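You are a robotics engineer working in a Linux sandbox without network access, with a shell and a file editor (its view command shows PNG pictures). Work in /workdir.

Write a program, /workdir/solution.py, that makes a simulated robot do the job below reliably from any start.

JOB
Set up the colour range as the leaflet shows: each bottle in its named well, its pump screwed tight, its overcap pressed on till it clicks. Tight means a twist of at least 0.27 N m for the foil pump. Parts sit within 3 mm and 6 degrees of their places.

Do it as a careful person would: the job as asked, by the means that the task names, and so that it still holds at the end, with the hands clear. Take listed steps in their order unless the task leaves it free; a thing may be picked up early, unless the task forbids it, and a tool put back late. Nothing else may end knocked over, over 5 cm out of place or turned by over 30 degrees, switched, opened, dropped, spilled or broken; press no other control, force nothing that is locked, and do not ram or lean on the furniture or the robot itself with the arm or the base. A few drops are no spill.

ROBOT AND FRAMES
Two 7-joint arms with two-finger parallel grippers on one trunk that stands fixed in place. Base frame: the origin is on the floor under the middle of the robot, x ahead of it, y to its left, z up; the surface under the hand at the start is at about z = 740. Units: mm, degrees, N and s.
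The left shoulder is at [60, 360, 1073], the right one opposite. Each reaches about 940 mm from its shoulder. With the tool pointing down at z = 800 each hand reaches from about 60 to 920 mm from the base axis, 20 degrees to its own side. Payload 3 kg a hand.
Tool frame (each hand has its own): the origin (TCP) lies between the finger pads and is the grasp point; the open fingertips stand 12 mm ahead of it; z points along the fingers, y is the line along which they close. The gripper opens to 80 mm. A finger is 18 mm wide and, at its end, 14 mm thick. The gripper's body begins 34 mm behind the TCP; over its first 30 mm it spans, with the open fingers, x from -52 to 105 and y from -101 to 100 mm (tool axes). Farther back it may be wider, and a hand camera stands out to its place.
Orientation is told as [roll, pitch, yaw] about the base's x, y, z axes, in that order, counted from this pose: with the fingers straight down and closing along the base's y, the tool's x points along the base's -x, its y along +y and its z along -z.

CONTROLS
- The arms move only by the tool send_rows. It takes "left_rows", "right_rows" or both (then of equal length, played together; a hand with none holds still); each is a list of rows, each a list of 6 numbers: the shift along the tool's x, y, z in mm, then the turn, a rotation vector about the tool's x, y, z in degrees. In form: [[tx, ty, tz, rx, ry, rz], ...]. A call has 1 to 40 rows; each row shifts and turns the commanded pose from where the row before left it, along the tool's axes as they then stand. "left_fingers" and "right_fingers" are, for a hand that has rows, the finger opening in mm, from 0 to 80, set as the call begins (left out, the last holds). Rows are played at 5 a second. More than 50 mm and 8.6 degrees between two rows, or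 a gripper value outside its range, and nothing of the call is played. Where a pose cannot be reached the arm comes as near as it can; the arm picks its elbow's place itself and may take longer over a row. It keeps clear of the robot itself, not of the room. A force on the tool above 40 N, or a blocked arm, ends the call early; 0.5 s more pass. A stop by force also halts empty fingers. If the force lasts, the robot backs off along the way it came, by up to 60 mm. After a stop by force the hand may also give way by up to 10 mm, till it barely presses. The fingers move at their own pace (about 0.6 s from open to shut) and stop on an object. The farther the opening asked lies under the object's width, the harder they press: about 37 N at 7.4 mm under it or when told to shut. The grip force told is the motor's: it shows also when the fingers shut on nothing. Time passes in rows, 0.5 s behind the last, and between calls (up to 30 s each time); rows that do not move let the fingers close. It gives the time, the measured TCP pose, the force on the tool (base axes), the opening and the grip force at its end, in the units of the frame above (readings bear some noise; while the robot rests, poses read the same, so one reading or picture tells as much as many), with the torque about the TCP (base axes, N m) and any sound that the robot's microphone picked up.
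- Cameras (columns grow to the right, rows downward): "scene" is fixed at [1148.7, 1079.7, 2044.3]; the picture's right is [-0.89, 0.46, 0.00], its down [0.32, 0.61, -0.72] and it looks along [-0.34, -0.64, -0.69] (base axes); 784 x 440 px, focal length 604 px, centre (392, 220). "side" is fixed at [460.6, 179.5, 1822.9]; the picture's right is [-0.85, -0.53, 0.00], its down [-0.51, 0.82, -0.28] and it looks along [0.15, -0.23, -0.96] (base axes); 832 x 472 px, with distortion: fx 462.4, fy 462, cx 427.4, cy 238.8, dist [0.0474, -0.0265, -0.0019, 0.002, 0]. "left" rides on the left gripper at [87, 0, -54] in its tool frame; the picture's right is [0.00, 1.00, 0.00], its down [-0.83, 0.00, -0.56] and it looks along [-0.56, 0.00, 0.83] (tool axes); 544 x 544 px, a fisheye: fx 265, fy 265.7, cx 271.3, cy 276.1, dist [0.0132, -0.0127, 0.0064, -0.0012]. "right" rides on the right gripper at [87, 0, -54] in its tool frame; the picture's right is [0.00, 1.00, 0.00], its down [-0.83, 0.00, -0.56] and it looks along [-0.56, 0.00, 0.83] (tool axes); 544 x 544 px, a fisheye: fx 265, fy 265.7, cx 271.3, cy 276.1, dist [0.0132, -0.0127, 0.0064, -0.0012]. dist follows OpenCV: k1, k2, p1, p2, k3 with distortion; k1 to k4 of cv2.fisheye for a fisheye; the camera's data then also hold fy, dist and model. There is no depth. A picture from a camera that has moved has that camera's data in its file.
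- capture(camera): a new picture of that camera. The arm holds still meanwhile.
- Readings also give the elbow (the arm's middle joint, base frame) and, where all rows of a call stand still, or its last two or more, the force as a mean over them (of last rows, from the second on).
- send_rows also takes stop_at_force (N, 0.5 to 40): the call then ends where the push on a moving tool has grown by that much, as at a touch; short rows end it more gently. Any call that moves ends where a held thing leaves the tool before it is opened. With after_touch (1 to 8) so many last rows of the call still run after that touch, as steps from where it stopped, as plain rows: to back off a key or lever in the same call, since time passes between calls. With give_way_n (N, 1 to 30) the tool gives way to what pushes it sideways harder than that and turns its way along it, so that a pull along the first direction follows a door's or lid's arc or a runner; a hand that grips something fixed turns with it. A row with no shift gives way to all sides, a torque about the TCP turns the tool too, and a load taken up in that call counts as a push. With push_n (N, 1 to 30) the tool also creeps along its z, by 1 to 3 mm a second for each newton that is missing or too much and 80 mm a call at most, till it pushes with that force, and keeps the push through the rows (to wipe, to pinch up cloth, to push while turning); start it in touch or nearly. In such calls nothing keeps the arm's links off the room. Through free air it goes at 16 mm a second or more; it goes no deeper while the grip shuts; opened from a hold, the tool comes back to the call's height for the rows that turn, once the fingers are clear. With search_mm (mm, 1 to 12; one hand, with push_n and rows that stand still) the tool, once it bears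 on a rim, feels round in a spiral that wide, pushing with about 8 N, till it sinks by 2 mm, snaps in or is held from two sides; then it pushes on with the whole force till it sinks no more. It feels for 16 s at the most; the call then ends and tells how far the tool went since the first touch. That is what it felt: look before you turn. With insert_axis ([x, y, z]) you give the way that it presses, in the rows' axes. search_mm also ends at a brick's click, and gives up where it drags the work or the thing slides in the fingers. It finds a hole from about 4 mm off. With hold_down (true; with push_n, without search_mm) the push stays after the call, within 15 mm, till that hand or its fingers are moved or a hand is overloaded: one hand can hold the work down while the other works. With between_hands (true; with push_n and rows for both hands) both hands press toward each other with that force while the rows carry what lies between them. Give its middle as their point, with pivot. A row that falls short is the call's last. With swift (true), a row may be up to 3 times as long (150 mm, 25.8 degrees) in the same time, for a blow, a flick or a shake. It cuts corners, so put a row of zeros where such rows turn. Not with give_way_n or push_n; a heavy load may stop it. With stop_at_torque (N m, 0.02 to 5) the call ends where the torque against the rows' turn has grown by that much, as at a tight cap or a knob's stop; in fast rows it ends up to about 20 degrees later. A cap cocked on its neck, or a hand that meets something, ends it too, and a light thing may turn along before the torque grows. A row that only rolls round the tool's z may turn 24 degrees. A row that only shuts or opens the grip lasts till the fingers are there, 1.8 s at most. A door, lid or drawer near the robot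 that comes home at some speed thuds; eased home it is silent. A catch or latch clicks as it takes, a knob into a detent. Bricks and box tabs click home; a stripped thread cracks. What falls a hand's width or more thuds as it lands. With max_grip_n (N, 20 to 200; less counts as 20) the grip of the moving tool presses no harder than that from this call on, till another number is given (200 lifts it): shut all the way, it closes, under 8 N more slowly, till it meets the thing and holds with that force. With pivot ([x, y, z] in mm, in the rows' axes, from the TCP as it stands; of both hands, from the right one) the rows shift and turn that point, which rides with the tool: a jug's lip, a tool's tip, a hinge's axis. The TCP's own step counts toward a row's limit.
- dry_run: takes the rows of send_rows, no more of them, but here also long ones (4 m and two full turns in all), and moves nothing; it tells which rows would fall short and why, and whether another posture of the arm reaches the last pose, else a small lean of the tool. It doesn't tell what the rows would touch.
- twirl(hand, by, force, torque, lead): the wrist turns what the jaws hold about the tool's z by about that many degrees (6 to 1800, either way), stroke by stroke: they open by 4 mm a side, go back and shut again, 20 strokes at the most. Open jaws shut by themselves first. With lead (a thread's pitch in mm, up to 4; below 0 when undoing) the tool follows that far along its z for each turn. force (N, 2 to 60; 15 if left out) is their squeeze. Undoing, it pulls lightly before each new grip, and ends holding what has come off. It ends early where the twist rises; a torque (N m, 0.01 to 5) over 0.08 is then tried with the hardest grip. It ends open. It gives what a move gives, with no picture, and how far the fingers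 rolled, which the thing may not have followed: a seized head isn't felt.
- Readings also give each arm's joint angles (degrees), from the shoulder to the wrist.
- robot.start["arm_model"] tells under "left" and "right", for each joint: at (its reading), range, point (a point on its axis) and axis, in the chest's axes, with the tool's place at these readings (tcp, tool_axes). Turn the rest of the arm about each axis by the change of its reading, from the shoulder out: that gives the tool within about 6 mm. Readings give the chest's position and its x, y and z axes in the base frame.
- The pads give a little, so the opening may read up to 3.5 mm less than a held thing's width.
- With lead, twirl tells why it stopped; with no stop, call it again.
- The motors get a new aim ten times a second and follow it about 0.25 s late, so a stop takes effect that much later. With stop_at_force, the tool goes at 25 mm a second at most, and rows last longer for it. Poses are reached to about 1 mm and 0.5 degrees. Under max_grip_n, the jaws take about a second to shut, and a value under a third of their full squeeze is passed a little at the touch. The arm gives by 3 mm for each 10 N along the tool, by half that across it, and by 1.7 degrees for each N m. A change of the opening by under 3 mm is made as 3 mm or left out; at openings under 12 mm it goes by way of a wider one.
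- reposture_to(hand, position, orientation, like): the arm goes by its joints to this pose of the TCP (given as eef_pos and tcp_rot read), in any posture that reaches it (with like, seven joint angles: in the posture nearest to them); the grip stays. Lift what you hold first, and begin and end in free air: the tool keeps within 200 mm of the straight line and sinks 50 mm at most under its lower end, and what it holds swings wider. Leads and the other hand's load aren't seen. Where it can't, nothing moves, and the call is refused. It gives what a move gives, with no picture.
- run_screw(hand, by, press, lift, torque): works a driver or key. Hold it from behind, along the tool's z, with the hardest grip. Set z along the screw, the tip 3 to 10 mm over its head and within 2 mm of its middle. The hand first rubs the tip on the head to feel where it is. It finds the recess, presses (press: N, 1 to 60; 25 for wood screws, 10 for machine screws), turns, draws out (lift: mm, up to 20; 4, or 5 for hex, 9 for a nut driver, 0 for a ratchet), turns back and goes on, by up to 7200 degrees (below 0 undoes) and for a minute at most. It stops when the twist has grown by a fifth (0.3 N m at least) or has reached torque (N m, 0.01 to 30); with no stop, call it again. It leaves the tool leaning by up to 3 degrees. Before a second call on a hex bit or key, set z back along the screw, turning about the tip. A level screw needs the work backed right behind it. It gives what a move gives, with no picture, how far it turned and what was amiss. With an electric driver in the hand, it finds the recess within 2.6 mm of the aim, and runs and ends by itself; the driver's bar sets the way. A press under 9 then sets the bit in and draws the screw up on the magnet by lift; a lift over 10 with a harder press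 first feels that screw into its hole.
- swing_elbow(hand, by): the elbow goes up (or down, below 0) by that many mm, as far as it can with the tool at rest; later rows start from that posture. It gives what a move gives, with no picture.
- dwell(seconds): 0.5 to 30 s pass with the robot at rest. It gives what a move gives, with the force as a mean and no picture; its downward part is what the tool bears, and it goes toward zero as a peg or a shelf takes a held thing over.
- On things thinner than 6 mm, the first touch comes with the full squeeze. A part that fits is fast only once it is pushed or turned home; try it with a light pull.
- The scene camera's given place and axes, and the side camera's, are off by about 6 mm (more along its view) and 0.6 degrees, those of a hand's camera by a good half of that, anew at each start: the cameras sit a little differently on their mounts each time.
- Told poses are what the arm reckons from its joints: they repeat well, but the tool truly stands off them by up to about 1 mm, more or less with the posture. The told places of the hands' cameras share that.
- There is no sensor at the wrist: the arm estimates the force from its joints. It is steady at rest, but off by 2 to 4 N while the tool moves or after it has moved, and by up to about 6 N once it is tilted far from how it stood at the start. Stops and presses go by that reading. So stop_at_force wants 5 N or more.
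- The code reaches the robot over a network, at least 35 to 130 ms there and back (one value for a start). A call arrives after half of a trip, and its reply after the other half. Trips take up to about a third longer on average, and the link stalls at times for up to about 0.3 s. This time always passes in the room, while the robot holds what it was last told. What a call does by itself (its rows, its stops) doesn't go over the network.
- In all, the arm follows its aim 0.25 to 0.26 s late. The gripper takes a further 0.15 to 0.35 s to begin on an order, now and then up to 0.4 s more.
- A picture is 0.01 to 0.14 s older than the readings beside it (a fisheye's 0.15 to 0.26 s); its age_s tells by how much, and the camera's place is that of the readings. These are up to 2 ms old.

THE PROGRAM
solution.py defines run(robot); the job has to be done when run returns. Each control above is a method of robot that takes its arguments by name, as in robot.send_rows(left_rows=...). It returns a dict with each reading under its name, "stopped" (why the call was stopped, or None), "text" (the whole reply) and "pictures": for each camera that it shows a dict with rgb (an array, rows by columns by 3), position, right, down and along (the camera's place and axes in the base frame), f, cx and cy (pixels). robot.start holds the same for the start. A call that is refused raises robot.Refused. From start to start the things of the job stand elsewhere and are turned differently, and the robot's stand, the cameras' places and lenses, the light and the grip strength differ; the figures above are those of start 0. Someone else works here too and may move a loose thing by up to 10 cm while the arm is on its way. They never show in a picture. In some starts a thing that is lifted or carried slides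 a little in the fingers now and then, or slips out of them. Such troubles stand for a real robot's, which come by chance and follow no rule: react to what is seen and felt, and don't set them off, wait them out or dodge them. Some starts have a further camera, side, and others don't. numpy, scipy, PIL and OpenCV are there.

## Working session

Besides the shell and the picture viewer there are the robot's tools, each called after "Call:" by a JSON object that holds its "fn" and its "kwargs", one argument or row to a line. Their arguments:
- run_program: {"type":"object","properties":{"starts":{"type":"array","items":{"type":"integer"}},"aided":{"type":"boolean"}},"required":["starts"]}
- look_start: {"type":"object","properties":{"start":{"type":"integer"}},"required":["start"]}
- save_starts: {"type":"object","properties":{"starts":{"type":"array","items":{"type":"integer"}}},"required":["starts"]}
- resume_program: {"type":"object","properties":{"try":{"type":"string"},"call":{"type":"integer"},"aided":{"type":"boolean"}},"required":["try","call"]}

Start 0 reads:
time: 0.0
left_eef_pos: [505.9, 161.6, 1114.3]
left_tcp_rot: [0.0, 0.0, 0.0]
left_ft_force: [0.0, 0.0, 0.0]
left_torque: [0.0, 0.0, 0.0]
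left_width: 80.0
left_grip_force: 0.0
left_joint angles: [17.4, -12.1, 6.2, 125.5, 1.4, 66.4, 22.9]
left_elbow: [71.0, 346.9, 1398.9]
right_eef_pos: [560.6, -256.5, 1138.6]
right_tcp_rot: [0.0, -0.1, 0.1]
right_ft_force: [0.0, 0.0, 0.0]
right_torque: [0.0, 0.0, 0.0]
right_width: 80.0
right_grip_force: 0.1
right_joint angles: [5.8, -8.8, 5.6, 118.5, 0.9, 70.1, 10.9]
right_elbow: [92.2, -348.9, 1398.0]
chest position: [0.1, 0.0, 1073.2]
chest axes: [[1.0, 0.0, 0.0], [0.0, 1.0, 0.0], [0.0, 0.0, 1.0]]
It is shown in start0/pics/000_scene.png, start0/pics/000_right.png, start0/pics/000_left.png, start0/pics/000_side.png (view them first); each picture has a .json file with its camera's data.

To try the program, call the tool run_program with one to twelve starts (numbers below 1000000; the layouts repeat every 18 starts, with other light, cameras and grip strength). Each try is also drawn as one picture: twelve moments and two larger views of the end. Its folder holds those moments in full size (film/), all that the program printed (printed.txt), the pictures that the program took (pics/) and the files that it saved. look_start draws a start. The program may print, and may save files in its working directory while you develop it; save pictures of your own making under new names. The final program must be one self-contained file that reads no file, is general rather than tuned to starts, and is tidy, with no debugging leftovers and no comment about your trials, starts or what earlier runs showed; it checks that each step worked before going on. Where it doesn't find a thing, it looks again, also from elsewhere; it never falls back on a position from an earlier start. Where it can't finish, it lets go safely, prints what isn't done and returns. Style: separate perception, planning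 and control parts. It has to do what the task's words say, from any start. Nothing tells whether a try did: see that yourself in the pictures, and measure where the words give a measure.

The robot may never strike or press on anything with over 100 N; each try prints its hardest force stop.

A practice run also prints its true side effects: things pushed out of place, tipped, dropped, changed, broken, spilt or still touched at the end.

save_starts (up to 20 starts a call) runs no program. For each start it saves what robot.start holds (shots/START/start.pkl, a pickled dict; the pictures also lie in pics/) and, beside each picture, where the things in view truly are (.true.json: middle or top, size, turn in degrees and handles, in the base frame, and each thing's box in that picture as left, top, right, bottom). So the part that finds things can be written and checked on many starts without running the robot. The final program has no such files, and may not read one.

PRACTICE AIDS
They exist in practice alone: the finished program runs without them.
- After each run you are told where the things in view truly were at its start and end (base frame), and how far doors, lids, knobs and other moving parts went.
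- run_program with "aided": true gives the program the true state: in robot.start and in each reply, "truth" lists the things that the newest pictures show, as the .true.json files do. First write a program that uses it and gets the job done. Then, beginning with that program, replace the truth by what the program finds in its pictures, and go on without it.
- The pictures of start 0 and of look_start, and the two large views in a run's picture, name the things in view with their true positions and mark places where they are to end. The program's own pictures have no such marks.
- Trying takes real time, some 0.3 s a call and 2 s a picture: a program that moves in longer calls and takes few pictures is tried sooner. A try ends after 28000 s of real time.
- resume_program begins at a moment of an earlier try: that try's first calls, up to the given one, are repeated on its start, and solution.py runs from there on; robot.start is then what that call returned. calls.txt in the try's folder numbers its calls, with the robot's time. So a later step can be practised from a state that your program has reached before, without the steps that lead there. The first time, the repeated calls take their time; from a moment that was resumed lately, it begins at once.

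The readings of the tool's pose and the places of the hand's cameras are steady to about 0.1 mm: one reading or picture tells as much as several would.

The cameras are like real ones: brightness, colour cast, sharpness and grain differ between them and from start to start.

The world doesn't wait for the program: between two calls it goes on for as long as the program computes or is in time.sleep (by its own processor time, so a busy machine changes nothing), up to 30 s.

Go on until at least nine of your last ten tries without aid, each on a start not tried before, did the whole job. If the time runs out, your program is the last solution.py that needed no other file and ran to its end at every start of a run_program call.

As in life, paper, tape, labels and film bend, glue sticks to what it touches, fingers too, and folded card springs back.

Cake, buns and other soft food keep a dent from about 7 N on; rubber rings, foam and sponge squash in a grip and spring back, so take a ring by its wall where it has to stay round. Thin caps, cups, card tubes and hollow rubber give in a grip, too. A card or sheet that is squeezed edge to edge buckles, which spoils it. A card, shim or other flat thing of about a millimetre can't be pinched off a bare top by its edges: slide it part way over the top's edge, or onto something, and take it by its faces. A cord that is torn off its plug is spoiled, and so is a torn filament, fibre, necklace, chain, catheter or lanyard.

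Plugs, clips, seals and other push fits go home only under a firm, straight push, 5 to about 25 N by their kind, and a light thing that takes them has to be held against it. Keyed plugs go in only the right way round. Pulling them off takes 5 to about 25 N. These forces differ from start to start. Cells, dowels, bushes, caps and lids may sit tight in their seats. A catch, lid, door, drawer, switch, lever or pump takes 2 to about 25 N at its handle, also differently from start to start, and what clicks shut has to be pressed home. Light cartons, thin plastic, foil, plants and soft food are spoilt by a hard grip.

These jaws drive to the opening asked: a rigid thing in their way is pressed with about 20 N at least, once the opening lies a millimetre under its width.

```bash
cd /workdir; ls -laR . | head -60; cat start0/pics/*.json; nproc; free -g; python3 -c "import numpy, scipy, cv2, PIL; print(numpy.__version__, scipy.__version__, cv2.__version__, PIL.__version__)"; python3 --version; pip list 2>/dev/null
```

```text
.:
total 16
drwxr-xr-x  4 agent agent 4096 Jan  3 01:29 .
drwxr-xr-x 22 root  root  4096 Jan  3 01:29 ..
drwxr-xr-x  2 agent agent 4096 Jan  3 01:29 pics
drwxr-xr-x  3 agent agent 4096 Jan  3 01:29 start0

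./pics:
total 8
drwxr-xr-x 2 agent agent 4096 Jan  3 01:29 .
drwxr-xr-x 4 agent agent 4096 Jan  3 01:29 ..

./start0:
total 12
drwxr-xr-x 3 agent agent 4096 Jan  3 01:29 .
drwxr-xr-x 4 agent agent 4096 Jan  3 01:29 ..
drwxr-xr-x 2 agent agent 4096 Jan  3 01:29 pics

./start0/pics:
total 1840
drwxr-xr-x 2 agent agent   4096 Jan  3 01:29 .
drwxr-xr-x 3 agent agent   4096 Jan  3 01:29 ..
-rw-r--r-- 1 agent agent    271 Jan  1  1970 000_left.json
-rw-r--r-- 1 agent agent 420413 Jan  1  1970 000_left.png
-rw-r--r-- 1 agent agent    269 Jan  1  1970 000_right.json
-rw-r--r-- 1 agent agent 436993 Jan  1  1970 000_right.png
-rw-r--r-- 1 agent agent    196 Jan  1  1970 000_scene.json
-rw-r--r-- 1 agent agent 488935 Jan  1  1970 000_scene.png
-rw-r--r-- 1 agent agent    275 Jan  1  1970 000_side.json
-rw-r--r-- 1 agent agent 504229 Jan  1  1970 000_side.png
{"position": [418.2, 161.7, 1168.0], "right": [0.0009, 1.0, 0.0001], "down": [0.8269, -0.0009, 0.5623], "along": [0.5623, -0.0005, -0.8269], "f": 265.0, "cx": 271.3, "cy": 276.1, "fy": 265.7, "dist": [0.0132, -0.0127, 0.0064, -0.0012], "model": "fisheye", "age_s": 0.187}{"position": [473.3, -256.4, 1190.9], "right": [-0.0012, 1.0, 0.0008], "down": [0.8258, 0.0005, 0.564], "along": [0.564, 0.0012, -0.8258], "f": 265.0, "cx": 271.3, "cy": 276.1, "fy": 265.7, "dist": [0.0132, -0.0127, 0.0064, -0.0012], "model": "fisheye", "age_s": 0.205}{"position": [1148.7, 1079.7, 2044.3], "right": [-0.8864, 0.463, 0.0], "down": [0.3194, 0.6115, -0.724], "along": [-0.3352, -0.6417, -0.6898], "f": 604.4, "cx": 392.0, "cy": 220.0, "age_s": 0.093}{"position": [460.6, 179.5, 1822.9], "right": [-0.8501, -0.5266, 0.0], "down": [-0.5062, 0.8172, -0.2756], "along": [0.1451, -0.2343, -0.9613], "f": 462.4, "cx": 427.4, "cy": 238.8, "fy": 462.0, "dist": [0.0474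, -0.0265, -0.0019, 0.002, 0], "model": "radial", "age_s": 0.088}2
               total        used        free      shared  buff/cache   available
Mem:               3           0           3           0           0           3
Swap:              0           0           0
2.3.5 1.16.1 4.12.0 12.3.0
Python 3.13.15
```

View /workdir/start0/pics/000_scene.png

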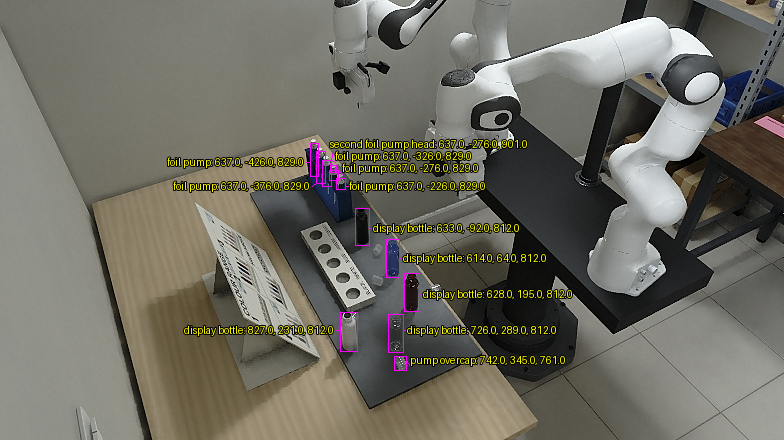

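View /workdir/start0/pics/000_right.png

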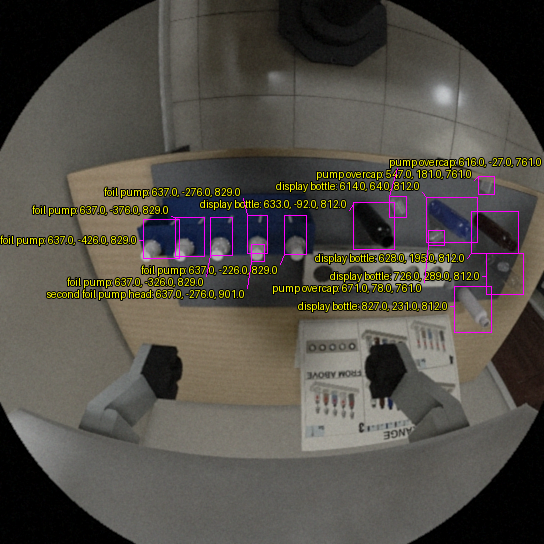

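View /workdir/start0/pics/000_left.png

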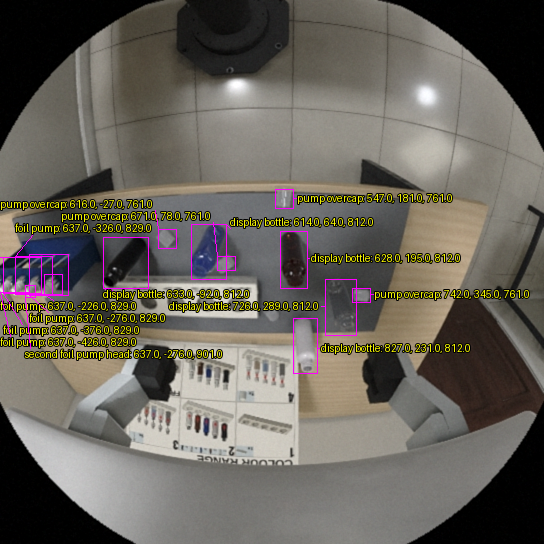

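View /workdir/start0/pics/000_side.png

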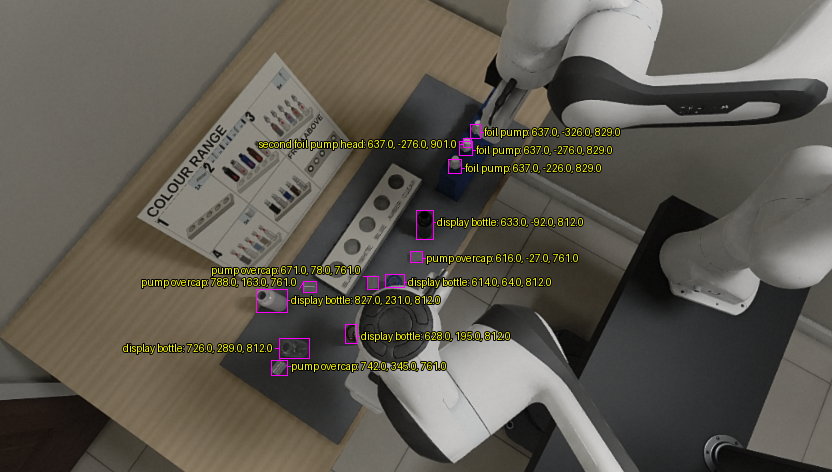

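Call:
{"fn": "save_starts", "kwargs": {
  "starts": [0,1,2,3,4,5,6,7,8,9,10,11,12,13,14,15,16,17]
}}

```text
shots/0: start.pkl, pics/000_scene.true.json, pics/000_right.true.json, pics/000_left.true.json, pics/000_side.true.json
shots/1: start.pkl, pics/000_scene.true.json, pics/000_right.true.json, pics/000_left.true.json, pics/000_side.true.json
shots/2: start.pkl, pics/000_scene.true.json, pics/000_right.true.json, pics/000_left.true.json, pics/000_side.true.json
shots/3: start.pkl, pics/000_scene.true.json, pics/000_right.true.json, pics/000_left.true.json, pics/000_side.true.json
shots/4: start.pkl, pics/000_scene.true.json, pics/000_right.true.json, pics/000_left.true.json, pics/000_side.true.json
shots/5: start.pkl, pics/000_scene.true.json, pics/000_right.true.json, pics/000_left.true.json, pics/000_side.true.json
shots/6: start.pkl, pics/000_scene.true.json, pics/000_right.true.json, pics/000_left.true.json, pics/000_side.true.json
shots/7: start.pkl, pics/000_scene.true.json, pics/000_right.true.json, pics/000_left.true.json, pics/000_side.true.json
shots/8: start.pkl, pics/000_scene.true.json, pics/000_right.true.json, pics/000_left.true.json, pics/000_side.true.json
shots/9: start.pkl, pics/000_scene.true.json, pics/000_right.true.json, pics/000_left.true.json, pics/000_side.true.json
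shots/10: start.pkl, pics/000_scene.true.json, pics/000_right.true.json, pics/000_left.true.json, pics/000_side.true.json
shots/11: start.pkl, pics/000_scene.true.json, pics/000_right.true.json, pics/000_left.true.json, pics/000_side.true.json
shots/12: start.pkl, pics/000_scene.true.json, pics/000_right.true.json, pics/000_left.true.json, pics/000_side.true.json
shots/13: start.pkl, pics/000_scene.true.json, pics/000_right.true.json, pics/000_left.true.json, pics/000_side.true.json
shots/14: start.pkl, pics/000_scene.true.json, pics/000_right.true.json, pics/000_left.true.json, pics/000_side.true.json
shots/15: start.pkl, pics/000_scene.true.json, pics/000_right.true.json, pics/000_left.true.json, pics/000_side.true.json
shots/16: start.pkl, pics/000_scene.true.json, pics/000_right.true.json, pics/000_left.true.json, pics/000_side.true.json
shots/17: start.pkl, pics/000_scene.true.json, pics/000_right.true.json, pics/000_left.true.json, pics/000_side.true.json
```

```bash
cd /workdir; ls -la shots/0 shots/0/pics; cat shots/0/pics/000_scene.true.json; echo; python3 -c "
import pickle
d=pickle.load(open('shots/0/start.pkl','rb'))
for k,v in d.items():
    if k=='pictures':
        for c,p in v.items(): print(c,{a:(b if a!='rgb' else b.shape) for a,b in p.items()})
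    else: print(k,repr(v))
"; ls shots/*/pics | grep -c side.png
```

```text
shots/0:
total 3916
drwxr-xr-x  3 agent agent    4096 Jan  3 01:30 .
drwxr-xr-x 20 agent agent    4096 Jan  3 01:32 ..
drwxr-xr-x  2 agent agent    4096 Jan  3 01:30 pics
-rw-r--r--  1 agent agent 3993864 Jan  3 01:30 start.pkl

shots/0/pics:
total 1844
drwxr-xr-x 2 agent agent   4096 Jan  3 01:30 .
drwxr-xr-x 3 agent agent   4096 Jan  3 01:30 ..
-rw-r--r-- 1 agent agent    271 Jan  1  1970 000_left.json
-rw-r--r-- 1 agent agent 414924 Jan  1  1970 000_left.png
-rw-r--r-- 1 agent agent   2784 Jan  1  1970 000_left.true.json
-rw-r--r-- 1 agent agent    269 Jan  1  1970 000_right.json
-rw-r--r-- 1 agent agent 443746 Jan  1  1970 000_right.png
-rw-r--r-- 1 agent agent   2768 Jan  1  1970 000_right.true.json
-rw-r--r-- 1 agent agent    196 Jan  1  1970 000_scene.json
-rw-r--r-- 1 agent agent 480494 Jan  1  1970 000_scene.png
-rw-r--r-- 1 agent agent   2710 Jan  1  1970 000_scene.true.json
-rw-r--r-- 1 agent agent    275 Jan  1  1970 000_side.json
-rw-r--r-- 1 agent agent 499310 Jan  1  1970 000_side.png
-rw-r--r-- 1 agent agent   2739 Jan  1  1970 000_side.true.json
{"time_s": 0.0, "things": [{"name": "display bottle", "centre": [633.0, -92.0, 812.0], "size": [38.0, 38.0, 125.0], "yaw": -48.0, "tilt": 0, "foot_top_z": [750.0, 875.0], "box": [355, 208, 369, 245]}, {"name": "display bottle", "centre": [827.0, 231.0, 812.0], "size": [38.0, 38.0, 125.0], "yaw": 168.0, "tilt": 0, "foot_top_z": [750.0, 875.0], "box": [340, 312, 357, 351]}, {"name": "display bottle", "centre": [614.0, 64.0, 812.0], "size": [38.0, 38.0, 125.0], "yaw": 41.0, "tilt": 0, "foot_top_z": [750.0, 875.0], "box": [386, 239, 399, 277]}, {"name": "display bottle", "centre": [628.0, 195.0, 812.0], "size": [38.0, 38.0, 125.0], "yaw": -173.0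, "tilt": 0, "foot_top_z": [750.0, 875.0], "box": [404, 273, 419, 311]}, {"name": "display bottle", "centre": [726.0, 289.0, 812.0], "size": [38.0, 38.0, 125.0], "yaw": -144.0, "tilt": 0, "foot_top_z": [750.0, 875.0], "box": [388, 314, 403, 352]}, {"name": "foil pump", "centre": [637.0, -226.0, 829.0], "size": [27.0, 27.0, 132.0], "yaw": -90.0, "tilt": 0, "foot_top_z": [763.0, 895.0], "box": [336, 178, 345, 189]}, {"name": "pump overcap", "centre": [547.0, 181.0, 761.0], "size": [23.0, 23.0, 28.0], "yaw": 178.0, "tilt": 89, "foot_top_z": [750.0, 773.0]}, {"name": "foil pump", "centre": [637.0, -276.0, 829.0], "size": [27.0, 27.0, 132.0], "yaw": -90.0, "tilt": 0, "foot_top_z": [763.0, 895.0], "box": [329, 170, 338, 180]}, {"name": "pump overcap", "centre": [671.0, 78.0, 761.0], "size": [23.0, 23.0, 28.0], "yaw": -53.0, "tilt": 90, "foot_top_z": [750.0, 773.0]}, {"name": "foil pump", "centre": [637.0, -326.0, 829.0], "size": [27.0, 27.0, 132.0], "yaw": -90.0, "tilt": 0, "foot_top_z": [763.0, 895.0], "box": [322, 160, 331, 186]}, {"name": "pump overcap", "centre": [742.0, 345.0, 761.0], "size": [23.0, 23.0, 28.0], "yaw": -96.0, "tilt": 90, "foot_top_z": [750.0, 773.0], "box": [394, 356, 406, 370]}, {"name": "foil pump", "centre": [637.0, -376.0, 829.0], "size": [27.0, 27.0, 132.0], "yaw": -90.0, "tilt": 0, "foot_top_z": [763.0, 895.0], "box": [316, 151, 325, 183]}, {"name": "pump overcap", "centre": [616.0, -27.0, 761.0], "size": [23.0, 23.0, 28.0], "yaw": -142.0, "tilt": 90, "foot_top_z": [750.0, 773.0]}, {"name": "foil pump", "centre": [637.0, -426.0, 829.0], "size": [27.0, 27.0, 132.0], "yaw": -90.0, "tilt": 0, "foot_top_z": [763.0, 895.0], "box": [310, 143, 318, 176]}, {"name": "pump overcap", "centre": [788.0, 163.0, 761.0], "size": [23.0, 23.0, 28.0], "yaw": -150.0, "tilt":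 90, "foot_top_z": [750.0, 773.0]}, {"name": "second foil pump head", "centre": [637.0, -276.0, 901.0], "handles": [[637.0, -276.0, 909.0]], "moves": "slides", "axis": [0.0, 0.0, -1.0], "now": -0.0, "shut_open": [0.0, 5.0], "box": [330, 165, 336, 172]}]}
stopped None
text 'time: 0.0\nleft_eef_pos: [505.9, 161.6, 1114.3]\nleft_tcp_rot: [0.0, 0.0, 0.0]\nleft_ft_force: [0.0, 0.0, 0.0]\nleft_torque: [0.0, 0.0, 0.0]\nleft_width: 80.0\nleft_grip_force: 0.0\nleft_joint angles: [17.4, -12.1, 6.2, 125.5, 1.4, 66.4, 22.9]\nleft_elbow: [71.0, 346.9, 1398.9]\nright_eef_pos: [560.6, -256.5, 1138.6]\nright_tcp_rot: [0.0, -0.1, 0.1]\nright_ft_force: [0.0, 0.0, 0.0]\nright_torque: [0.0, 0.0, 0.0]\nright_width: 80.0\nright_grip_force: 0.1\nright_joint angles: [5.8, -8.8, 5.6, 118.5, 0.9, 70.1, 10.9]\nright_elbow: [92.2, -348.9, 1398.0]\nchest position: [0.1, 0.0, 1073.2]\nchest axes: [[1.0, 0.0, 0.0], [0.0, 1.0, 0.0], [0.0, 0.0, 1.0]]'
time 0.0
left_eef_pos [505.9, 161.6, 1114.3]
left_tcp_rot [0.0, 0.0, 0.0]
left_ft_force [0.0, 0.0, 0.0]
left_torque [0.0, 0.0, 0.0]
left_width 80.0
left_grip_force 0.0
left_joint angles [17.4, -12.1, 6.2, 125.5, 1.4, 66.4, 22.9]
left_elbow [71.0, 346.9, 1398.9]
right_eef_pos [560.6, -256.5, 1138.6]
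right_tcp_rot [0.0, -0.1, 0.1]
right_ft_force [0.0, 0.0, 0.0]
right_torque [0.0, 0.0, 0.0]
right_width 80.0
right_grip_force 0.1
right_joint angles [5.8, -8.8, 5.6, 118.5, 0.9, 70.1, 10.9]
right_elbow [92.2, -348.9, 1398.0]
chest position [0.1, 0.0, 1073.2]
chest axes [[1.0, 0.0, 0.0], [0.0, 1.0, 0.0], [0.0, 0.0, 1.0]]
scene {'position': array([1148.7, 1079.7, 2044.3]), 'right': array([-0.8864,  0.463 ,  0.    ]), 'down': array([ 0.3194,  0.6115, -0.724 ]), 'along': array([-0.3352, -0.6417, -0.6898]), 'f': 604.4, 'cx': 392.0, 'cy': 220.0, 'age_s': 0.093, 'rgb': (440, 784, 3)}
right {'position': array([ 473.3, -256.4, 1190.9]), 'right': array([-1.2e-03,  1.0e+00,  8.0e-04]), 'down': array([8.258e-01, 5.000e-04, 5.640e-01]), 'along': array([ 0.564 ,  0.0012, -0.8258]), 'f': 265.0, 'cx': 271.3, 'cy': 276.1, 'fy': 265.7, 'dist': array([ 0.0132, -0.0127,  0.0064, -0.0012]), 'model': 'fisheye', 'age_s': 0.205, 'rgb': (544, 544, 3)}
left {'position': array([ 418.2,  161.7, 1168. ]), 'right': array([9.e-04, 1.e+00, 1.e-04]), 'down': array([ 0.8269, -0.0009,  0.5623]), 'along': array([ 5.623e-01, -5.000e-04, -8.269e-01]), 'f': 265.0, 'cx': 271.3, 'cy': 276.1, 'fy': 265.7, 'dist': array([ 0.0132, -0.0127,  0.0064, -0.0012]), 'model': 'fisheye', 'age_s': 0.187, 'rgb': (544, 544, 3)}
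side {'position': array([ 460.6,  179.5, 1822.9]), 'right': array([-0.8501, -0.5266,  0.    ]), 'down': array([-0.5062,  0.8172, -0.2756]), 'along': array([ 0.1451, -0.2343, -0.9613]), 'f': 462.4, 'cx': 427.4, 'cy': 238.8, 'fy': 462.0, 'dist': array([ 0.0474, -0.0265, -0.0019,  0.002 ,  0.    ]), 'model': 'radial', 'age_s': 0.088, 'rgb': (472, 832, 3)}
arm_model {'left': {'at': [17.4, -12.06, 6.18, 125.53, 1.42, 66.45, 22.86], 'range': [[-164.0, 164.0], [-99.0, 99.0], [-164.0, 164.0], [6.0, 174.0], [-164.0, 164.0], [-33.0, 179.0], [-209.0, 119.0]], 'point': [[60.0, 360.0, 0.0], [60.0, 360.0, 0.0], [-3.0, 379.7, 309.0], [70.9, 347.3, 326.2], [424.8, 195.7, 248.4], [424.8, 195.7, 248.4], [505.9, 161.5, 141.4]], 'axis': [[0.0, 0.0, -1.0], [0.299, 0.9543, 0.0], [0.1993, -0.0625, -0.9779], [0.3977, 0.9173, 0.0225], [-0.8447, 0.3564, 0.3994], [0.3887, 0.9214, -0.0002], [-0.0001, 0.0003, 1.0]], 'slides': [False, False, False, False, False, False, False], 'tcp': [505.9, 161.5, 41.4], 'tool_axes': [[-1.0, 0.0002, -0.0001], [0.0002, 1.0, -0.0003], [0.0001, -0.0003, -1.0]]}, 'right': {'at': [5.78, -8.78, 5.55, 118.52, 0.89, 70.13, 10.88], 'range': [[-164.0, 164.0], [-99.0, 99.0], [-164.0, 164.0], [6.0, 174.0], [-164.0, 164.0], [-33.0, 179.0], [-209.0, 119.0]], 'point': [[60.0, -360.0, 0.0], [60.0, -360.0, 0.0], [12.0, -364.9, 312.3], [91.9, -348.7, 324.8], [473.8, -273.4, 272.5], [473.8, -273.4, 272.5], [560.4, -256.6, 165.7]], 'axis': [[0.0, 0.0, 1.0], [-0.1008, 0.9949, 0.0], [-0.1519, -0.0154, 0.9883], [-0.1955, 0.9806, -0.0148], [0.9238, 0.179, -0.3383], [-0.1903, 0.9817, -0.0001], [0.0017, 0.0003, -1.0]], 'slides': [False, False, False, False, False, False, False], 'tcp': [560.6, -256.6, 65.7], 'tool_axes': [[-1.0, -0.0017, -0.0017], [-0.0017, 1.0, 0.0003], [0.0017, 0.0003, -1.0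]]}}
18
```

```bash
cd /workdir; cat > truth.py <<'E'
import json,glob,sys,pickle
def load(s):
    out={}
    for f in sorted(glob.glob(f'shots/{s}/pics/*.true.json')):
        for t in json.load(open(f))['things']:
            out[(t['name'],tuple(t['centre']))]=t
    return list(out.values())
if __name__=='__main__':
  for s in sys.argv[1:]:
    d=pickle.load(open(f'shots/{s}/start.pkl','rb'))
    print('== start',s,list(d['pictures']),d['left_eef_pos'],d['right_eef_pos'],d['chest position'], d['pictures']['scene']['position'])
    for t in sorted(load(s),key=lambda t:t['name']):
        print('  ',t['name'],t['centre'],t.get('size'),t.get('yaw'),t.get('tilt'),t.get('foot_top_z'))
E
python3 truth.py 0 1 2 3 4 5
```

```text
== start 0 ['scene', 'right', 'left', 'side'] [505.9, 161.6, 1114.3] [560.6, -256.5, 1138.6] [0.1, 0.0, 1073.2] [1148.7 1079.7 2044.3]
   display bottle [633.0, -92.0, 812.0] [38.0, 38.0, 125.0] -48.0 0 [750.0, 875.0]
   display bottle [827.0, 231.0, 812.0] [38.0, 38.0, 125.0] 168.0 0 [750.0, 875.0]
   display bottle [614.0, 64.0, 812.0] [38.0, 38.0, 125.0] 41.0 0 [750.0, 875.0]
   display bottle [628.0, 195.0, 812.0] [38.0, 38.0, 125.0] -173.0 0 [750.0, 875.0]
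   display bottle [726.0, 289.0, 812.0] [38.0, 38.0, 125.0] -144.0 0 [750.0, 875.0]
   foil pump [637.0, -226.0, 829.0] [27.0, 27.0, 132.0] -90.0 0 [763.0, 895.0]
   foil pump [637.0, -276.0, 829.0] [27.0, 27.0, 132.0] -90.0 0 [763.0, 895.0]
   foil pump [637.0, -326.0, 829.0] [27.0, 27.0, 132.0] -90.0 0 [763.0, 895.0]
   foil pump [637.0, -376.0, 829.0] [27.0, 27.0, 132.0] -90.0 0 [763.0, 895.0]
   foil pump [637.0, -426.0, 829.0] [27.0, 27.0, 132.0] -90.0 0 [763.0, 895.0]
   pump overcap [547.0, 181.0, 761.0] [23.0, 23.0, 28.0] 178.0 89 [750.0, 773.0]
   pump overcap [671.0, 78.0, 761.0] [23.0, 23.0, 28.0] -53.0 90 [750.0, 773.0]
   pump overcap [742.0, 345.0, 761.0] [23.0, 23.0, 28.0] -96.0 90 [750.0, 773.0]
   pump overcap [616.0, -27.0, 761.0] [23.0, 23.0, 28.0] -142.0 90 [750.0, 773.0]
   pump overcap [788.0, 163.0, 761.0] [23.0, 23.0, 28.0] -150.0 90 [750.0, 773.0]
   second foil pump head [637.0, -276.0, 901.0] None None None None
== start 1 ['scene', 'right', 'left', 'side'] [586.8, 200.9, 1116.2] [508.5, -244.3, 1121.8] [0.1, -0.1, 1073.1] [ 945.6  606.8 1592. ]
   display bottle [585.0, -57.0, 812.0] [38.0, 38.0, 125.0] -92.0 0 [750.0, 875.0]
   display bottle [857.0, 203.0, 812.0] [38.0, 38.0, 125.0] 53.0 0 [750.0, 875.0]
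   display bottle [751.0, 91.0, 812.0] [38.0, 38.0, 125.0] 45.0 0 [750.0, 875.0]
   display bottle [837.0, -73.0, 812.0] [38.0, 38.0, 125.0] -94.0 0 [750.0, 875.0]
   display bottle [679.0, 384.0, 758.0] [38.0, 38.0, 125.0] -179.0 90 [736.0, 781.0]
   first foil pump head [637.0, -326.0, 901.0] None None None None
   foil pump [637.0, -326.0, 829.0] [27.0, 27.0, 132.0] -90.0 0 [763.0, 895.0]
   foil pump [637.0, -376.0, 829.0] [27.0, 27.0, 132.0] -90.0 0 [763.0, 895.0]
   foil pump [637.0, -426.0, 829.0] [27.0, 27.0, 132.0] -90.0 0 [763.0, 895.0]
   foil pump [637.0, -476.0, 829.0] [27.0, 27.0, 132.0] -90.0 0 [763.0, 895.0]
   foil pump [637.0, -526.0, 829.0] [27.0, 27.0, 132.0] -90.0 0 [763.0, 895.0]
   pump overcap [643.0, 38.0, 761.0] [23.0, 23.0, 28.0] -65.0 90 [750.0, 773.0]
   pump overcap [748.0, 207.0, 761.0] [23.0, 23.0, 28.0] 130.0 90 [750.0, 773.0]
   pump overcap [565.0, 160.0, 761.0] [23.0, 23.0, 28.0] -80.0 90 [750.0, 773.0]
   pump overcap [602.0, 343.0, 752.0] [23.0, 23.0, 28.0] 111.0 90 [736.0, 767.0]
   pump overcap [825.0, 107.0, 761.0] [23.0, 23.0, 28.0] -151.0 90 [750.0, 773.0]
== start 2 ['scene', 'right', 'left', 'side'] [462.1, 239.1, 1131.4] [599.4, -178.1, 1066.3] [-0.1, -0.0, 1073.1] [ 974.9  720.6 1391.3]
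   display bottle [811.0, 209.0, 812.0] [38.0, 38.0, 125.0] 36.0 0 [750.0, 875.0]
   display bottle [828.0, 396.0, 812.0] [38.0, 38.0, 125.0] 152.0 0 [750.0, 875.0]
   display bottle [560.0, 67.0, 812.0] [38.0, 38.0, 125.0] -59.0 0 [750.0, 875.0]
   display bottle [713.0, 300.0, 812.0] [38.0, 38.0, 125.0] 48.0 0 [750.0, 875.0]
   display bottle [560.0, 400.0, 812.0] [38.0, 38.0, 125.0] 62.0 0 [750.0, 875.0]
   first foil pump head [637.0, -226.0, 901.0] None None None None
   foil pump [637.0, -226.0, 829.0] [27.0, 27.0, 132.0] -90.0 0 [763.0, 895.0]
   foil pump [637.0, -276.0, 829.0] [27.0, 27.0, 132.0] -90.0 0 [763.0, 895.0]
   foil pump [637.0, -326.0, 829.0] [27.0, 27.0, 132.0] -90.0 0 [763.0, 895.0]
   foil pump [637.0, -376.0, 829.0] [27.0, 27.0, 132.0] -90.0 0 [763.0, 895.0]
   foil pump [637.0, -426.0, 829.0] [27.0, 27.0, 132.0] -90.0 0 [763.0, 895.0]
   pump overcap [635.0, 134.0, 761.0] [23.0, 23.0, 28.0] -73.0 90 [750.0, 773.0]
   pump overcap [784.0, 269.0, 761.0] [23.0, 23.0, 28.0] 94.0 90 [750.0, 773.0]
   pump overcap [825.0, 125.0, 761.0] [23.0, 23.0, 28.0] 131.0 90 [750.0, 773.0]
   pump overcap [620.0, 235.0, 761.0] [23.0, 23.0, 28.0] -5.0 90 [750.0, 773.0]
   pump overcap [547.0, 244.0, 761.0] [23.0, 23.0, 28.0] 179.0 89 [750.0, 773.0]
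== start 3 ['scene', 'right', 'left', 'side'] [406.9, 53.7, 1048.7] [556.8, -377.0, 1138.1] [-0.1, 0.0, 1072.9] [  89.7 -644.9 1550.2]
   display bottle [515.0, -237.0, 812.0] [38.0, 38.0, 125.0] -166.0 0 [750.0, 875.0]
   display bottle [403.0, 243.0, 812.0] [38.0, 38.0, 125.0] -48.0 0 [750.0, 875.0]
   display bottle [399.0, 117.0, 812.0] [38.0, 38.0, 125.0] -131.0 0 [750.0, 875.0]
   display bottle [448.0, 41.0, 812.0] [38.0, 38.0, 125.0] 9.0 0 [750.0, 875.0]
   display bottle [644.0, 299.0, 812.0] [38.0, 38.0, 125.0] -171.0 0 [750.0, 875.0]
   foil pump [487.0, -326.0, 829.0] [27.0, 27.0, 132.0] -90.0 0 [763.0, 895.0]
   foil pump [487.0, -376.0, 829.0] [27.0, 27.0, 132.0] -90.0 0 [763.0, 895.0]
   foil pump [487.0, -426.0, 829.0] [27.0, 27.0, 132.0] -90.0 0 [763.0, 895.0]
   foil pump [487.0, -476.0, 829.0] [27.0, 27.0, 132.0] -90.0 0 [763.0, 895.0]
   foil pump [487.0, -526.0, 829.0] [27.0, 27.0, 132.0] -90.0 0 [763.0, 895.0]
   pump overcap [599.0, 67.0, 761.0] [23.0, 23.0, 28.0] -171.0 90 [750.0, 773.0]
   pump overcap [471.0, -81.0, 761.0] [23.0, 23.0, 28.0] -130.0 90 [750.0, 773.0]
   pump overcap [518.0, -133.0, 761.0] [23.0, 23.0, 28.0] 33.0 90 [750.0, 773.0]
   pump overcap [500.0, 111.0, 761.0] [23.0, 23.0, 28.0] 137.0 90 [750.0, 773.0]
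   pump overcap [425.0, -83.0, 761.0] [23.0, 23.0, 28.0] -109.0 90 [750.0, 773.0]
   second foil pump head [487.0, -376.0, 901.0] None None None None
== start 4 ['scene', 'right', 'left', 'side'] [571.9, 264.9, 1085.7] [503.2, -157.8, 1100.2] [0.0, -0.1, 1073.0] [1001.  -291.7 1719.3]
   display bottle [525.0, 3.0, 812.0] [38.0, 38.0, 125.0] 80.0 0 [750.0, 875.0]
   display bottle [564.0, 473.0, 758.0] [38.0, 38.0, 125.0] 0.0 90 [732.0, 785.0]
   display bottle [492.0, 92.0, 812.0] [38.0, 38.0, 125.0] -17.0 0 [750.0, 875.0]
   display bottle [566.0, 118.0, 812.0] [38.0, 38.0, 125.0] -147.0 0 [750.0, 875.0]
   display bottle [457.0, 194.0, 812.0] [38.0, 38.0, 125.0] 55.0 0 [750.0, 875.0]
   first foil pump head [537.0, -226.0, 901.0] None None None None
   foil pump [537.0, -226.0, 829.0] [27.0, 27.0, 132.0] -90.0 0 [763.0, 895.0]
   foil pump [537.0, -276.0, 829.0] [27.0, 27.0, 132.0] -90.0 0 [763.0, 895.0]
   foil pump [537.0, -326.0, 829.0] [27.0, 27.0, 132.0] -90.0 0 [763.0, 895.0]
   foil pump [537.0, -376.0, 829.0] [27.0, 27.0, 132.0] -90.0 0 [763.0, 895.0]
   foil pump [537.0, -426.0, 829.0] [27.0, 27.0, 132.0] -90.0 0 [763.0, 895.0]
   pump overcap [473.0, 283.0, 761.0] [23.0, 23.0, 28.0] 167.0 90 [750.0, 773.0]
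   pump overcap [654.0, 361.0, 761.0] [23.0, 23.0, 28.0] -86.0 90 [750.0, 773.0]
   pump overcap [562.0, 54.0, 761.0] [23.0, 23.0, 28.0] 102.0 90 [750.0, 773.0]
   pump overcap [606.0, 189.0, 761.0] [23.0, 23.0, 28.0] 160.0 90 [750.0, 773.0]
   pump overcap [565.0, 369.0, 761.0] [23.0, 23.0, 28.0] 8.0 90 [750.0, 773.0]
== start 5 ['scene', 'right', 'left', 'side'] [492.2, 228.8, 1135.7] [515.4, -183.2, 1082.1] [-0.1, -0.0, 1073.1] [-135.5 1107.4 1967.7]
   display bottle [539.0, -77.0, 812.0] [38.0, 38.0, 125.0] -141.0 0 [750.0, 875.0]
   display bottle [712.0, 226.0, 812.0] [38.0, 38.0, 125.0] 142.0 0 [750.0, 875.0]
   display bottle [593.0, 27.0, 812.0] [38.0, 38.0, 125.0] -15.0 0 [750.0, 875.0]
   display bottle [875.0, 298.0, 758.0] [38.0, 38.0, 125.0] 86.0 90 [732.0, 785.0]
   display bottle [710.0, 316.0, 812.0] [38.0, 38.0, 125.0] 37.0 0 [750.0, 875.0]
   first foil pump head [587.0, -226.0, 901.0] None None None None
   foil pump [587.0, -226.0, 829.0] [27.0, 27.0, 132.0] -90.0 0 [763.0, 895.0]
   foil pump [587.0, -276.0, 829.0] [27.0, 27.0, 132.0] -90.0 0 [763.0, 895.0]
   foil pump [587.0, -326.0, 829.0] [27.0, 27.0, 132.0] -90.0 0 [763.0, 895.0]
   foil pump [587.0, -376.0, 829.0] [27.0, 27.0, 132.0] -90.0 0 [763.0, 895.0]
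   foil pump [587.0, -426.0, 829.0] [27.0, 27.0, 132.0] -90.0 0 [763.0, 895.0]
   pump overcap [591.0, 365.0, 761.0] [23.0, 23.0, 28.0] -131.0 90 [750.0, 773.0]
   pump overcap [506.0, 244.0, 761.0] [23.0, 23.0, 28.0] 17.0 90 [750.0, 773.0]
   pump overcap [642.0, 246.0, 761.0] [23.0, 23.0, 28.0] 82.0 90 [750.0, 773.0]
   pump overcap [508.0, 145.0, 761.0] [23.0, 23.0, 28.0] 124.0 90 [750.0, 773.0]
   pump overcap [691.0, 402.0, 761.0] [23.0, 23.0, 28.0] -140.0 90 [750.0, 773.0]
```

```bash
cd /workdir; mkdir -p v; python3 -c "
from PIL import Image
ims=[Image.open(f'shots/{s}/pics/000_scene.png') for s in range(6)]
print([i.size for i in ims])
W=max(i.size[0] for i in ims);H=max(i.size[1] for i in ims)
o=Image.new('RGB',(W*2,H*3))
for k,i in enumerate(ims): o.paste(i,((k%2)*W,(k//2)*H))
o.save('v/a.png')
"
```

```text
[(784, 440), (784, 440), (784, 440), (784, 440), (784, 440), (784, 440)]
```

View /workdir/v/a.png

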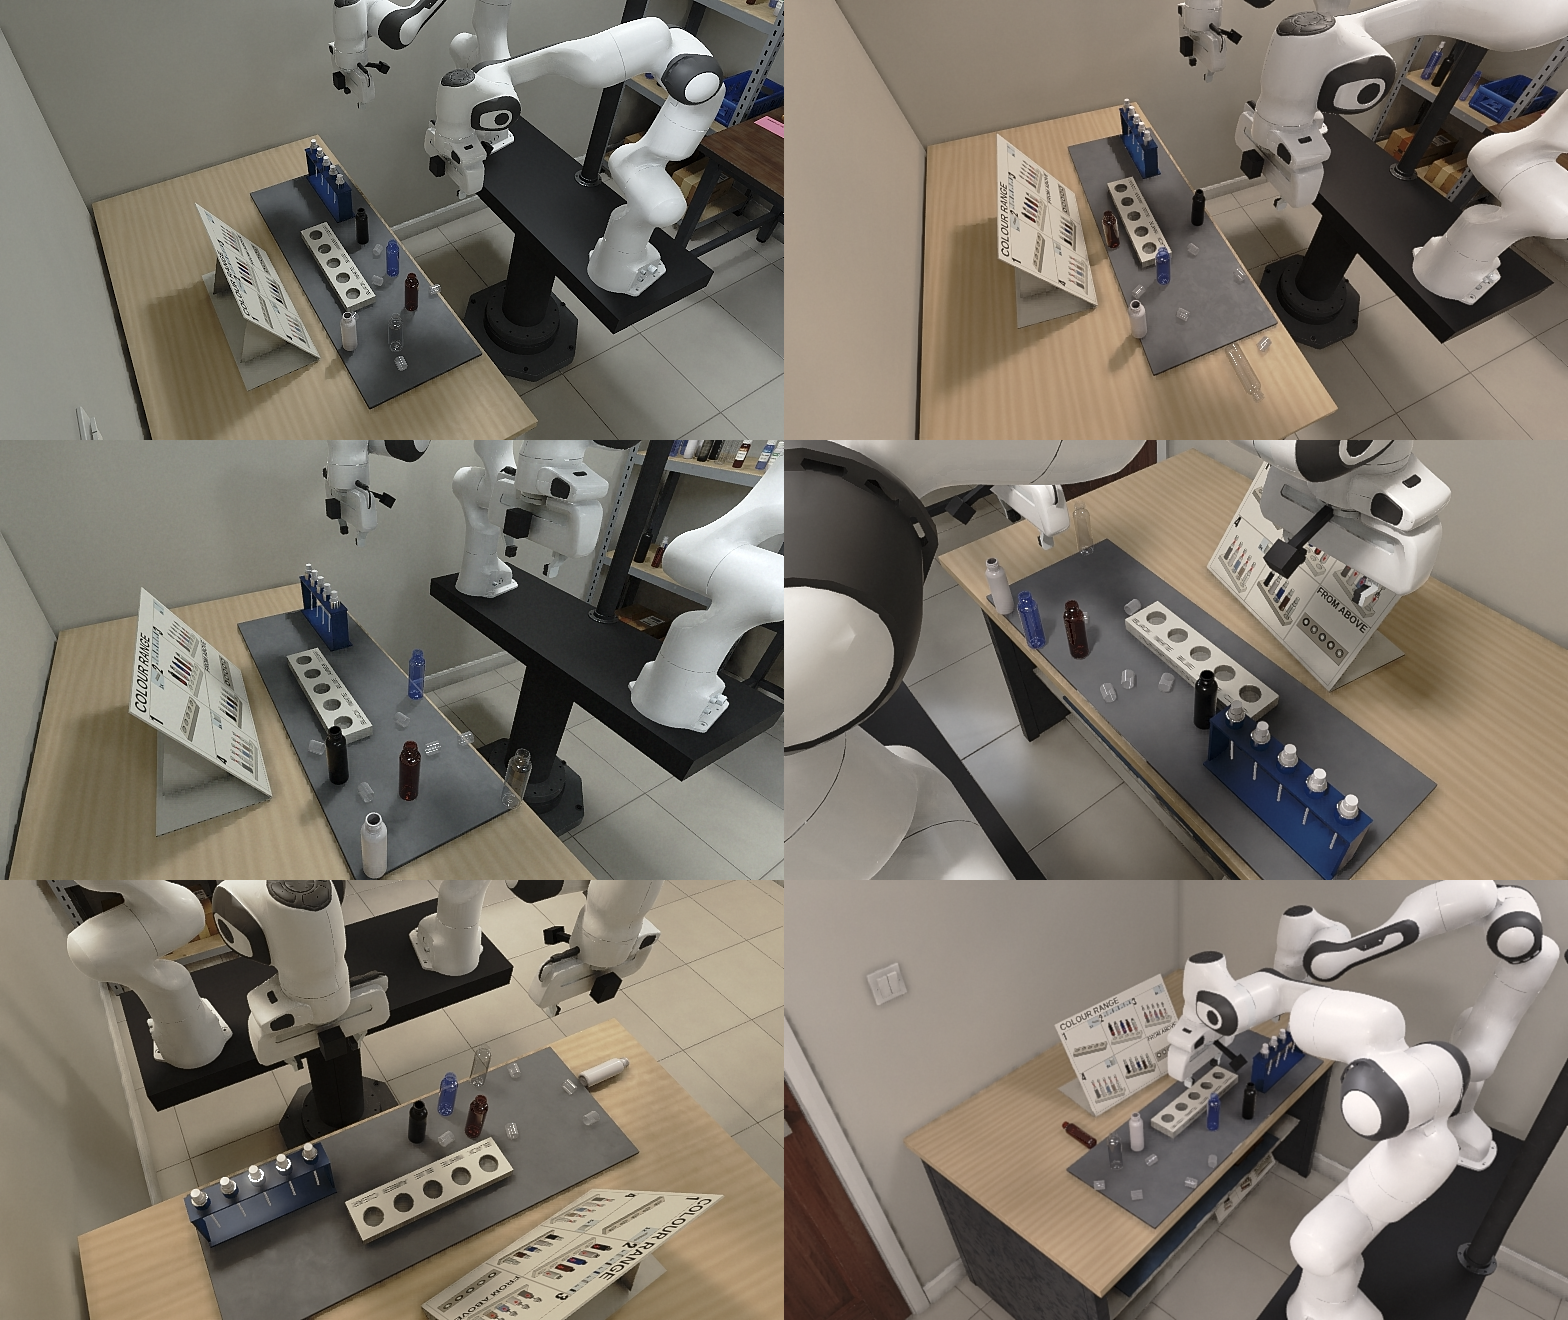

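```bash
cd /workdir; python3 -c "
from PIL import Image
for n,r in (('a',range(6,12)),('b',range(12,18))):
  ims=[Image.open(f'shots/{s}/pics/000_scene.png') for s in r]
  W=max(i.size[0] for i in ims);H=max(i.size[1] for i in ims)
  o=Image.new('RGB',(W*2,H*3))
  for k,i in enumerate(ims): o.paste(i,((k%2)*W,(k//2)*H))
  o.save(f'v/{n}.png')
"
python3 - <<'E'
from truth import *
for s in range(18):
    T=load(s)
    d=pickle.load(open(f'shots/{s}/start.pkl','rb'))
    print(s,list(d['pictures'])[3:], 'pump',[t['centre'] for t in T if t['name']=='foil pump'][:1], set(t['name'] for t in T)-{'foil pump','display bottle','pump overcap'})
    print('  B',[(int(t['centre'][0]),int(t['centre'][1]))+((t['yaw'],t['tilt'],t['centre'][2]) if t['tilt'] else ()) for t in T if t['name']=='display bottle'])
    print('  C',[(int(t['centre'][0]),int(t['centre'][1]),int(t['centre'][2]),int(t['yaw']),t['tilt']) for t in T if t['name']=='pump overcap'])
E
```

```text
0 ['side'] pump [[637.0, -226.0, 829.0]] {'second foil pump head'}
  B [(633, -92), (827, 231), (614, 64), (628, 195), (726, 289)]
  C [(547, 181, 761, 178, 89), (671, 78, 761, -53, 90), (742, 345, 761, -96, 90), (616, -27, 761, -142, 90), (788, 163, 761, -150, 90)]
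1 ['side'] pump [[637.0, -326.0, 829.0]] {'first foil pump head'}
  B [(585, -57), (857, 203), (751, 91), (837, -73), (679, 384, -179.0, 90, 758.0)]
  C [(643, 38, 761, -65, 90), (748, 207, 761, 130, 90), (565, 160, 761, -80, 90), (602, 343, 752, 111, 90), (825, 107, 761, -151, 90)]
2 ['side'] pump [[637.0, -226.0, 829.0]] {'first foil pump head'}
  B [(811, 209), (828, 396), (560, 67), (713, 300), (560, 400)]
  C [(635, 134, 761, -73, 90), (784, 269, 761, 94, 90), (825, 125, 761, 131, 90), (620, 235, 761, -5, 90), (547, 244, 761, 179, 89)]
3 ['side'] pump [[487.0, -326.0, 829.0]] {'second foil pump head'}
  B [(515, -237), (403, 243), (399, 117), (448, 41), (644, 299)]
  C [(599, 67, 761, -171, 90), (471, -81, 761, -130, 90), (518, -133, 761, 33, 90), (500, 111, 761, 137, 90), (425, -83, 761, -109, 90)]
4 ['side'] pump [[537.0, -226.0, 829.0]] {'first foil pump head'}
  B [(525, 3), (564, 473, 0.0, 90, 758.0), (492, 92), (566, 118), (457, 194)]
  C [(473, 283, 761, 167, 90), (654, 361, 761, -86, 90), (562, 54, 761, 102, 90), (606, 189, 761, 160, 90), (565, 369, 761, 8, 90)]
5 ['side'] pump [[587.0, -226.0, 829.0]] {'first foil pump head'}
  B [(539, -77), (712, 226), (593, 27), (875, 298, 86.0, 90, 758.0), (710, 316)]
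  C [(591, 365, 761, -131, 90), (506, 244, 761, 17, 90), (642, 246, 761, 82, 90), (508, 145, 761, 124, 90), (691, 402, 761, -140, 90)]
6 ['side'] pump [[587.0, -276.0, 829.0]] {'first foil pump head'}
  B [(808, 220), (511, 307), (688, 244), (569, 241), (790, 77)]
  C [(622, 272, 761, -156, 90), (514, 171, 761, -116, 90), (658, 182, 761, 151, 90), (588, -3, 761, 15, 90), (616, -94, 761, -163, 90)]
7 ['side'] pump [[487.0, -226.0, 829.0]] {'second foil pump head'}
  B [(478, 131), (699, 346), (504, 276), (481, 68), (547, 397)]
  C [(425, 87, 761, 25, 90), (691, 135, 761, -172, 90), (645, 197, 761, -85, 90), (447, 9, 761, -64, 90), (474, -117, 761, 27, 90)]
8 ['side'] pump [[487.0, -176.0, 829.0]] {'first foil pump head'}
  B [(460, 188), (689, 338), (669, 234), (451, 457), (500, 94)]
  C [(433, 264, 761, -161, 90), (589, 350, 761, -92, 90), (484, -3, 761, -74, 90), (681, 179, 761, -146, 90), (674, 15, 761, -168, 90)]
9 ['side'] pump [[537.0, -326.0, 829.0]] {'first foil pump head'}
  B [(478, 291), (554, -74), (488, 190), (667, 239), (558, 161)]
  C [(716, 52, 761, 154, 90), (489, -52, 761, 9, 90), (644, 159, 761, 104, 90), (518, -203, 761, -167, 90), (532, 89, 761, -147, 90)]
10 ['side'] pump [[537.0, -276.0, 829.0]] {'first foil pump head'}
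  B [(549, 85), (655, 293), (698, 183), (722, 46), (695, 424, -10.0, 90, 759.0)]
  C [(695, 133, 761, -115, 90), (464, 125, 761, 75, 90), (505, -44, 761, 78, 90), (503, 169, 761, -105, 90), (566, -171, 761, 56, 90)]
11 ['side'] pump [[487.0, -226.0, 829.0]] {'first foil pump head'}
  B [(677, 139), (488, -54), (459, 472, 180.0, 90, 758.0), (691, 360), (619, 369)]
  C [(556, 268, 761, -90, 90), (431, 311, 761, 103, 90), (595, 241, 761, -42, 90), (412, 173, 761, -174, 90), (408, -97, 761, 123, 90)]
12 ['side'] pump [[537.0, -226.0, 829.0]] {'first foil pump head'}
  B [(484, 229), (748, 363), (512, 78), (475, 395), (551, 409)]
  C [(451, 132, 761, -122, 90), (681, 313, 761, -109, 90), (686, 356, 761, 74, 90), (502, -81, 761, 65, 90), (526, 155, 761, -56, 90)]
13 ['side'] pump [[487.0, -326.0, 829.0]] {'first foil pump head'}
  B [(622, 242), (533, 258), (678, -43), (685, 200), (539, 199)]
  C [(474, 288, 761, 152, 90), (689, 151, 761, -5, 90), (420, 48, 761, 0, 90), (582, 101, 761, 177, 90), (483, 0, 761, 127, 90)]
14 ['side'] pump [[487.0, -226.0, 829.0]] {'first foil pump head'}
  B [(516, 98), (475, 393), (430, -9), (572, 216), (776, 260, 98.0, 90, 759.0)]
  C [(425, 406, 761, 139, 90), (412, 309, 761, 177, 90), (434, 86, 761, 1, 90), (684, 319, 761, 81, 90), (671, 32, 761, -57, 90)]
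15 ['side'] pump [[587.0, -226.0, 829.0]] {'first foil pump head'}
  B [(577, 183), (806, 297), (618, 29), (633, 364), (530, 73)]
  C [(501, 166, 761, -49, 90), (573, 366, 761, 108, 90), (503, 264, 761, -89, 90), (516, -135, 761, -88, 90), (509, 372, 761, -178, 90)]
16 ['side'] pump [[537.0, -226.0, 829.0]] {'second foil pump head'}
  B [(545, -53), (487, 245), (516, 25), (621, 366), (824, 353, -90.0, 90, 758.0)]
  C [(681, 163, 761, 27, 90), (850, 233, 752, 13, 90), (708, 357, 761, -14, 90), (521, 80, 761, 177, 90), (459, 401, 761, -19, 90)]
17 ['side'] pump [[437.0, -326.0, 829.0]] {'first foil pump head'}
  B [(465, 83), (655, 185), (587, 202), (633, -3), (531, 128)]
  C [(613, 283, 761, 152, 90), (434, -78, 761, -164, 90), (604, 109, 761, -105, 90), (363, 218, 761, 161, 90), (452, -154, 761, -112, 90)]
```

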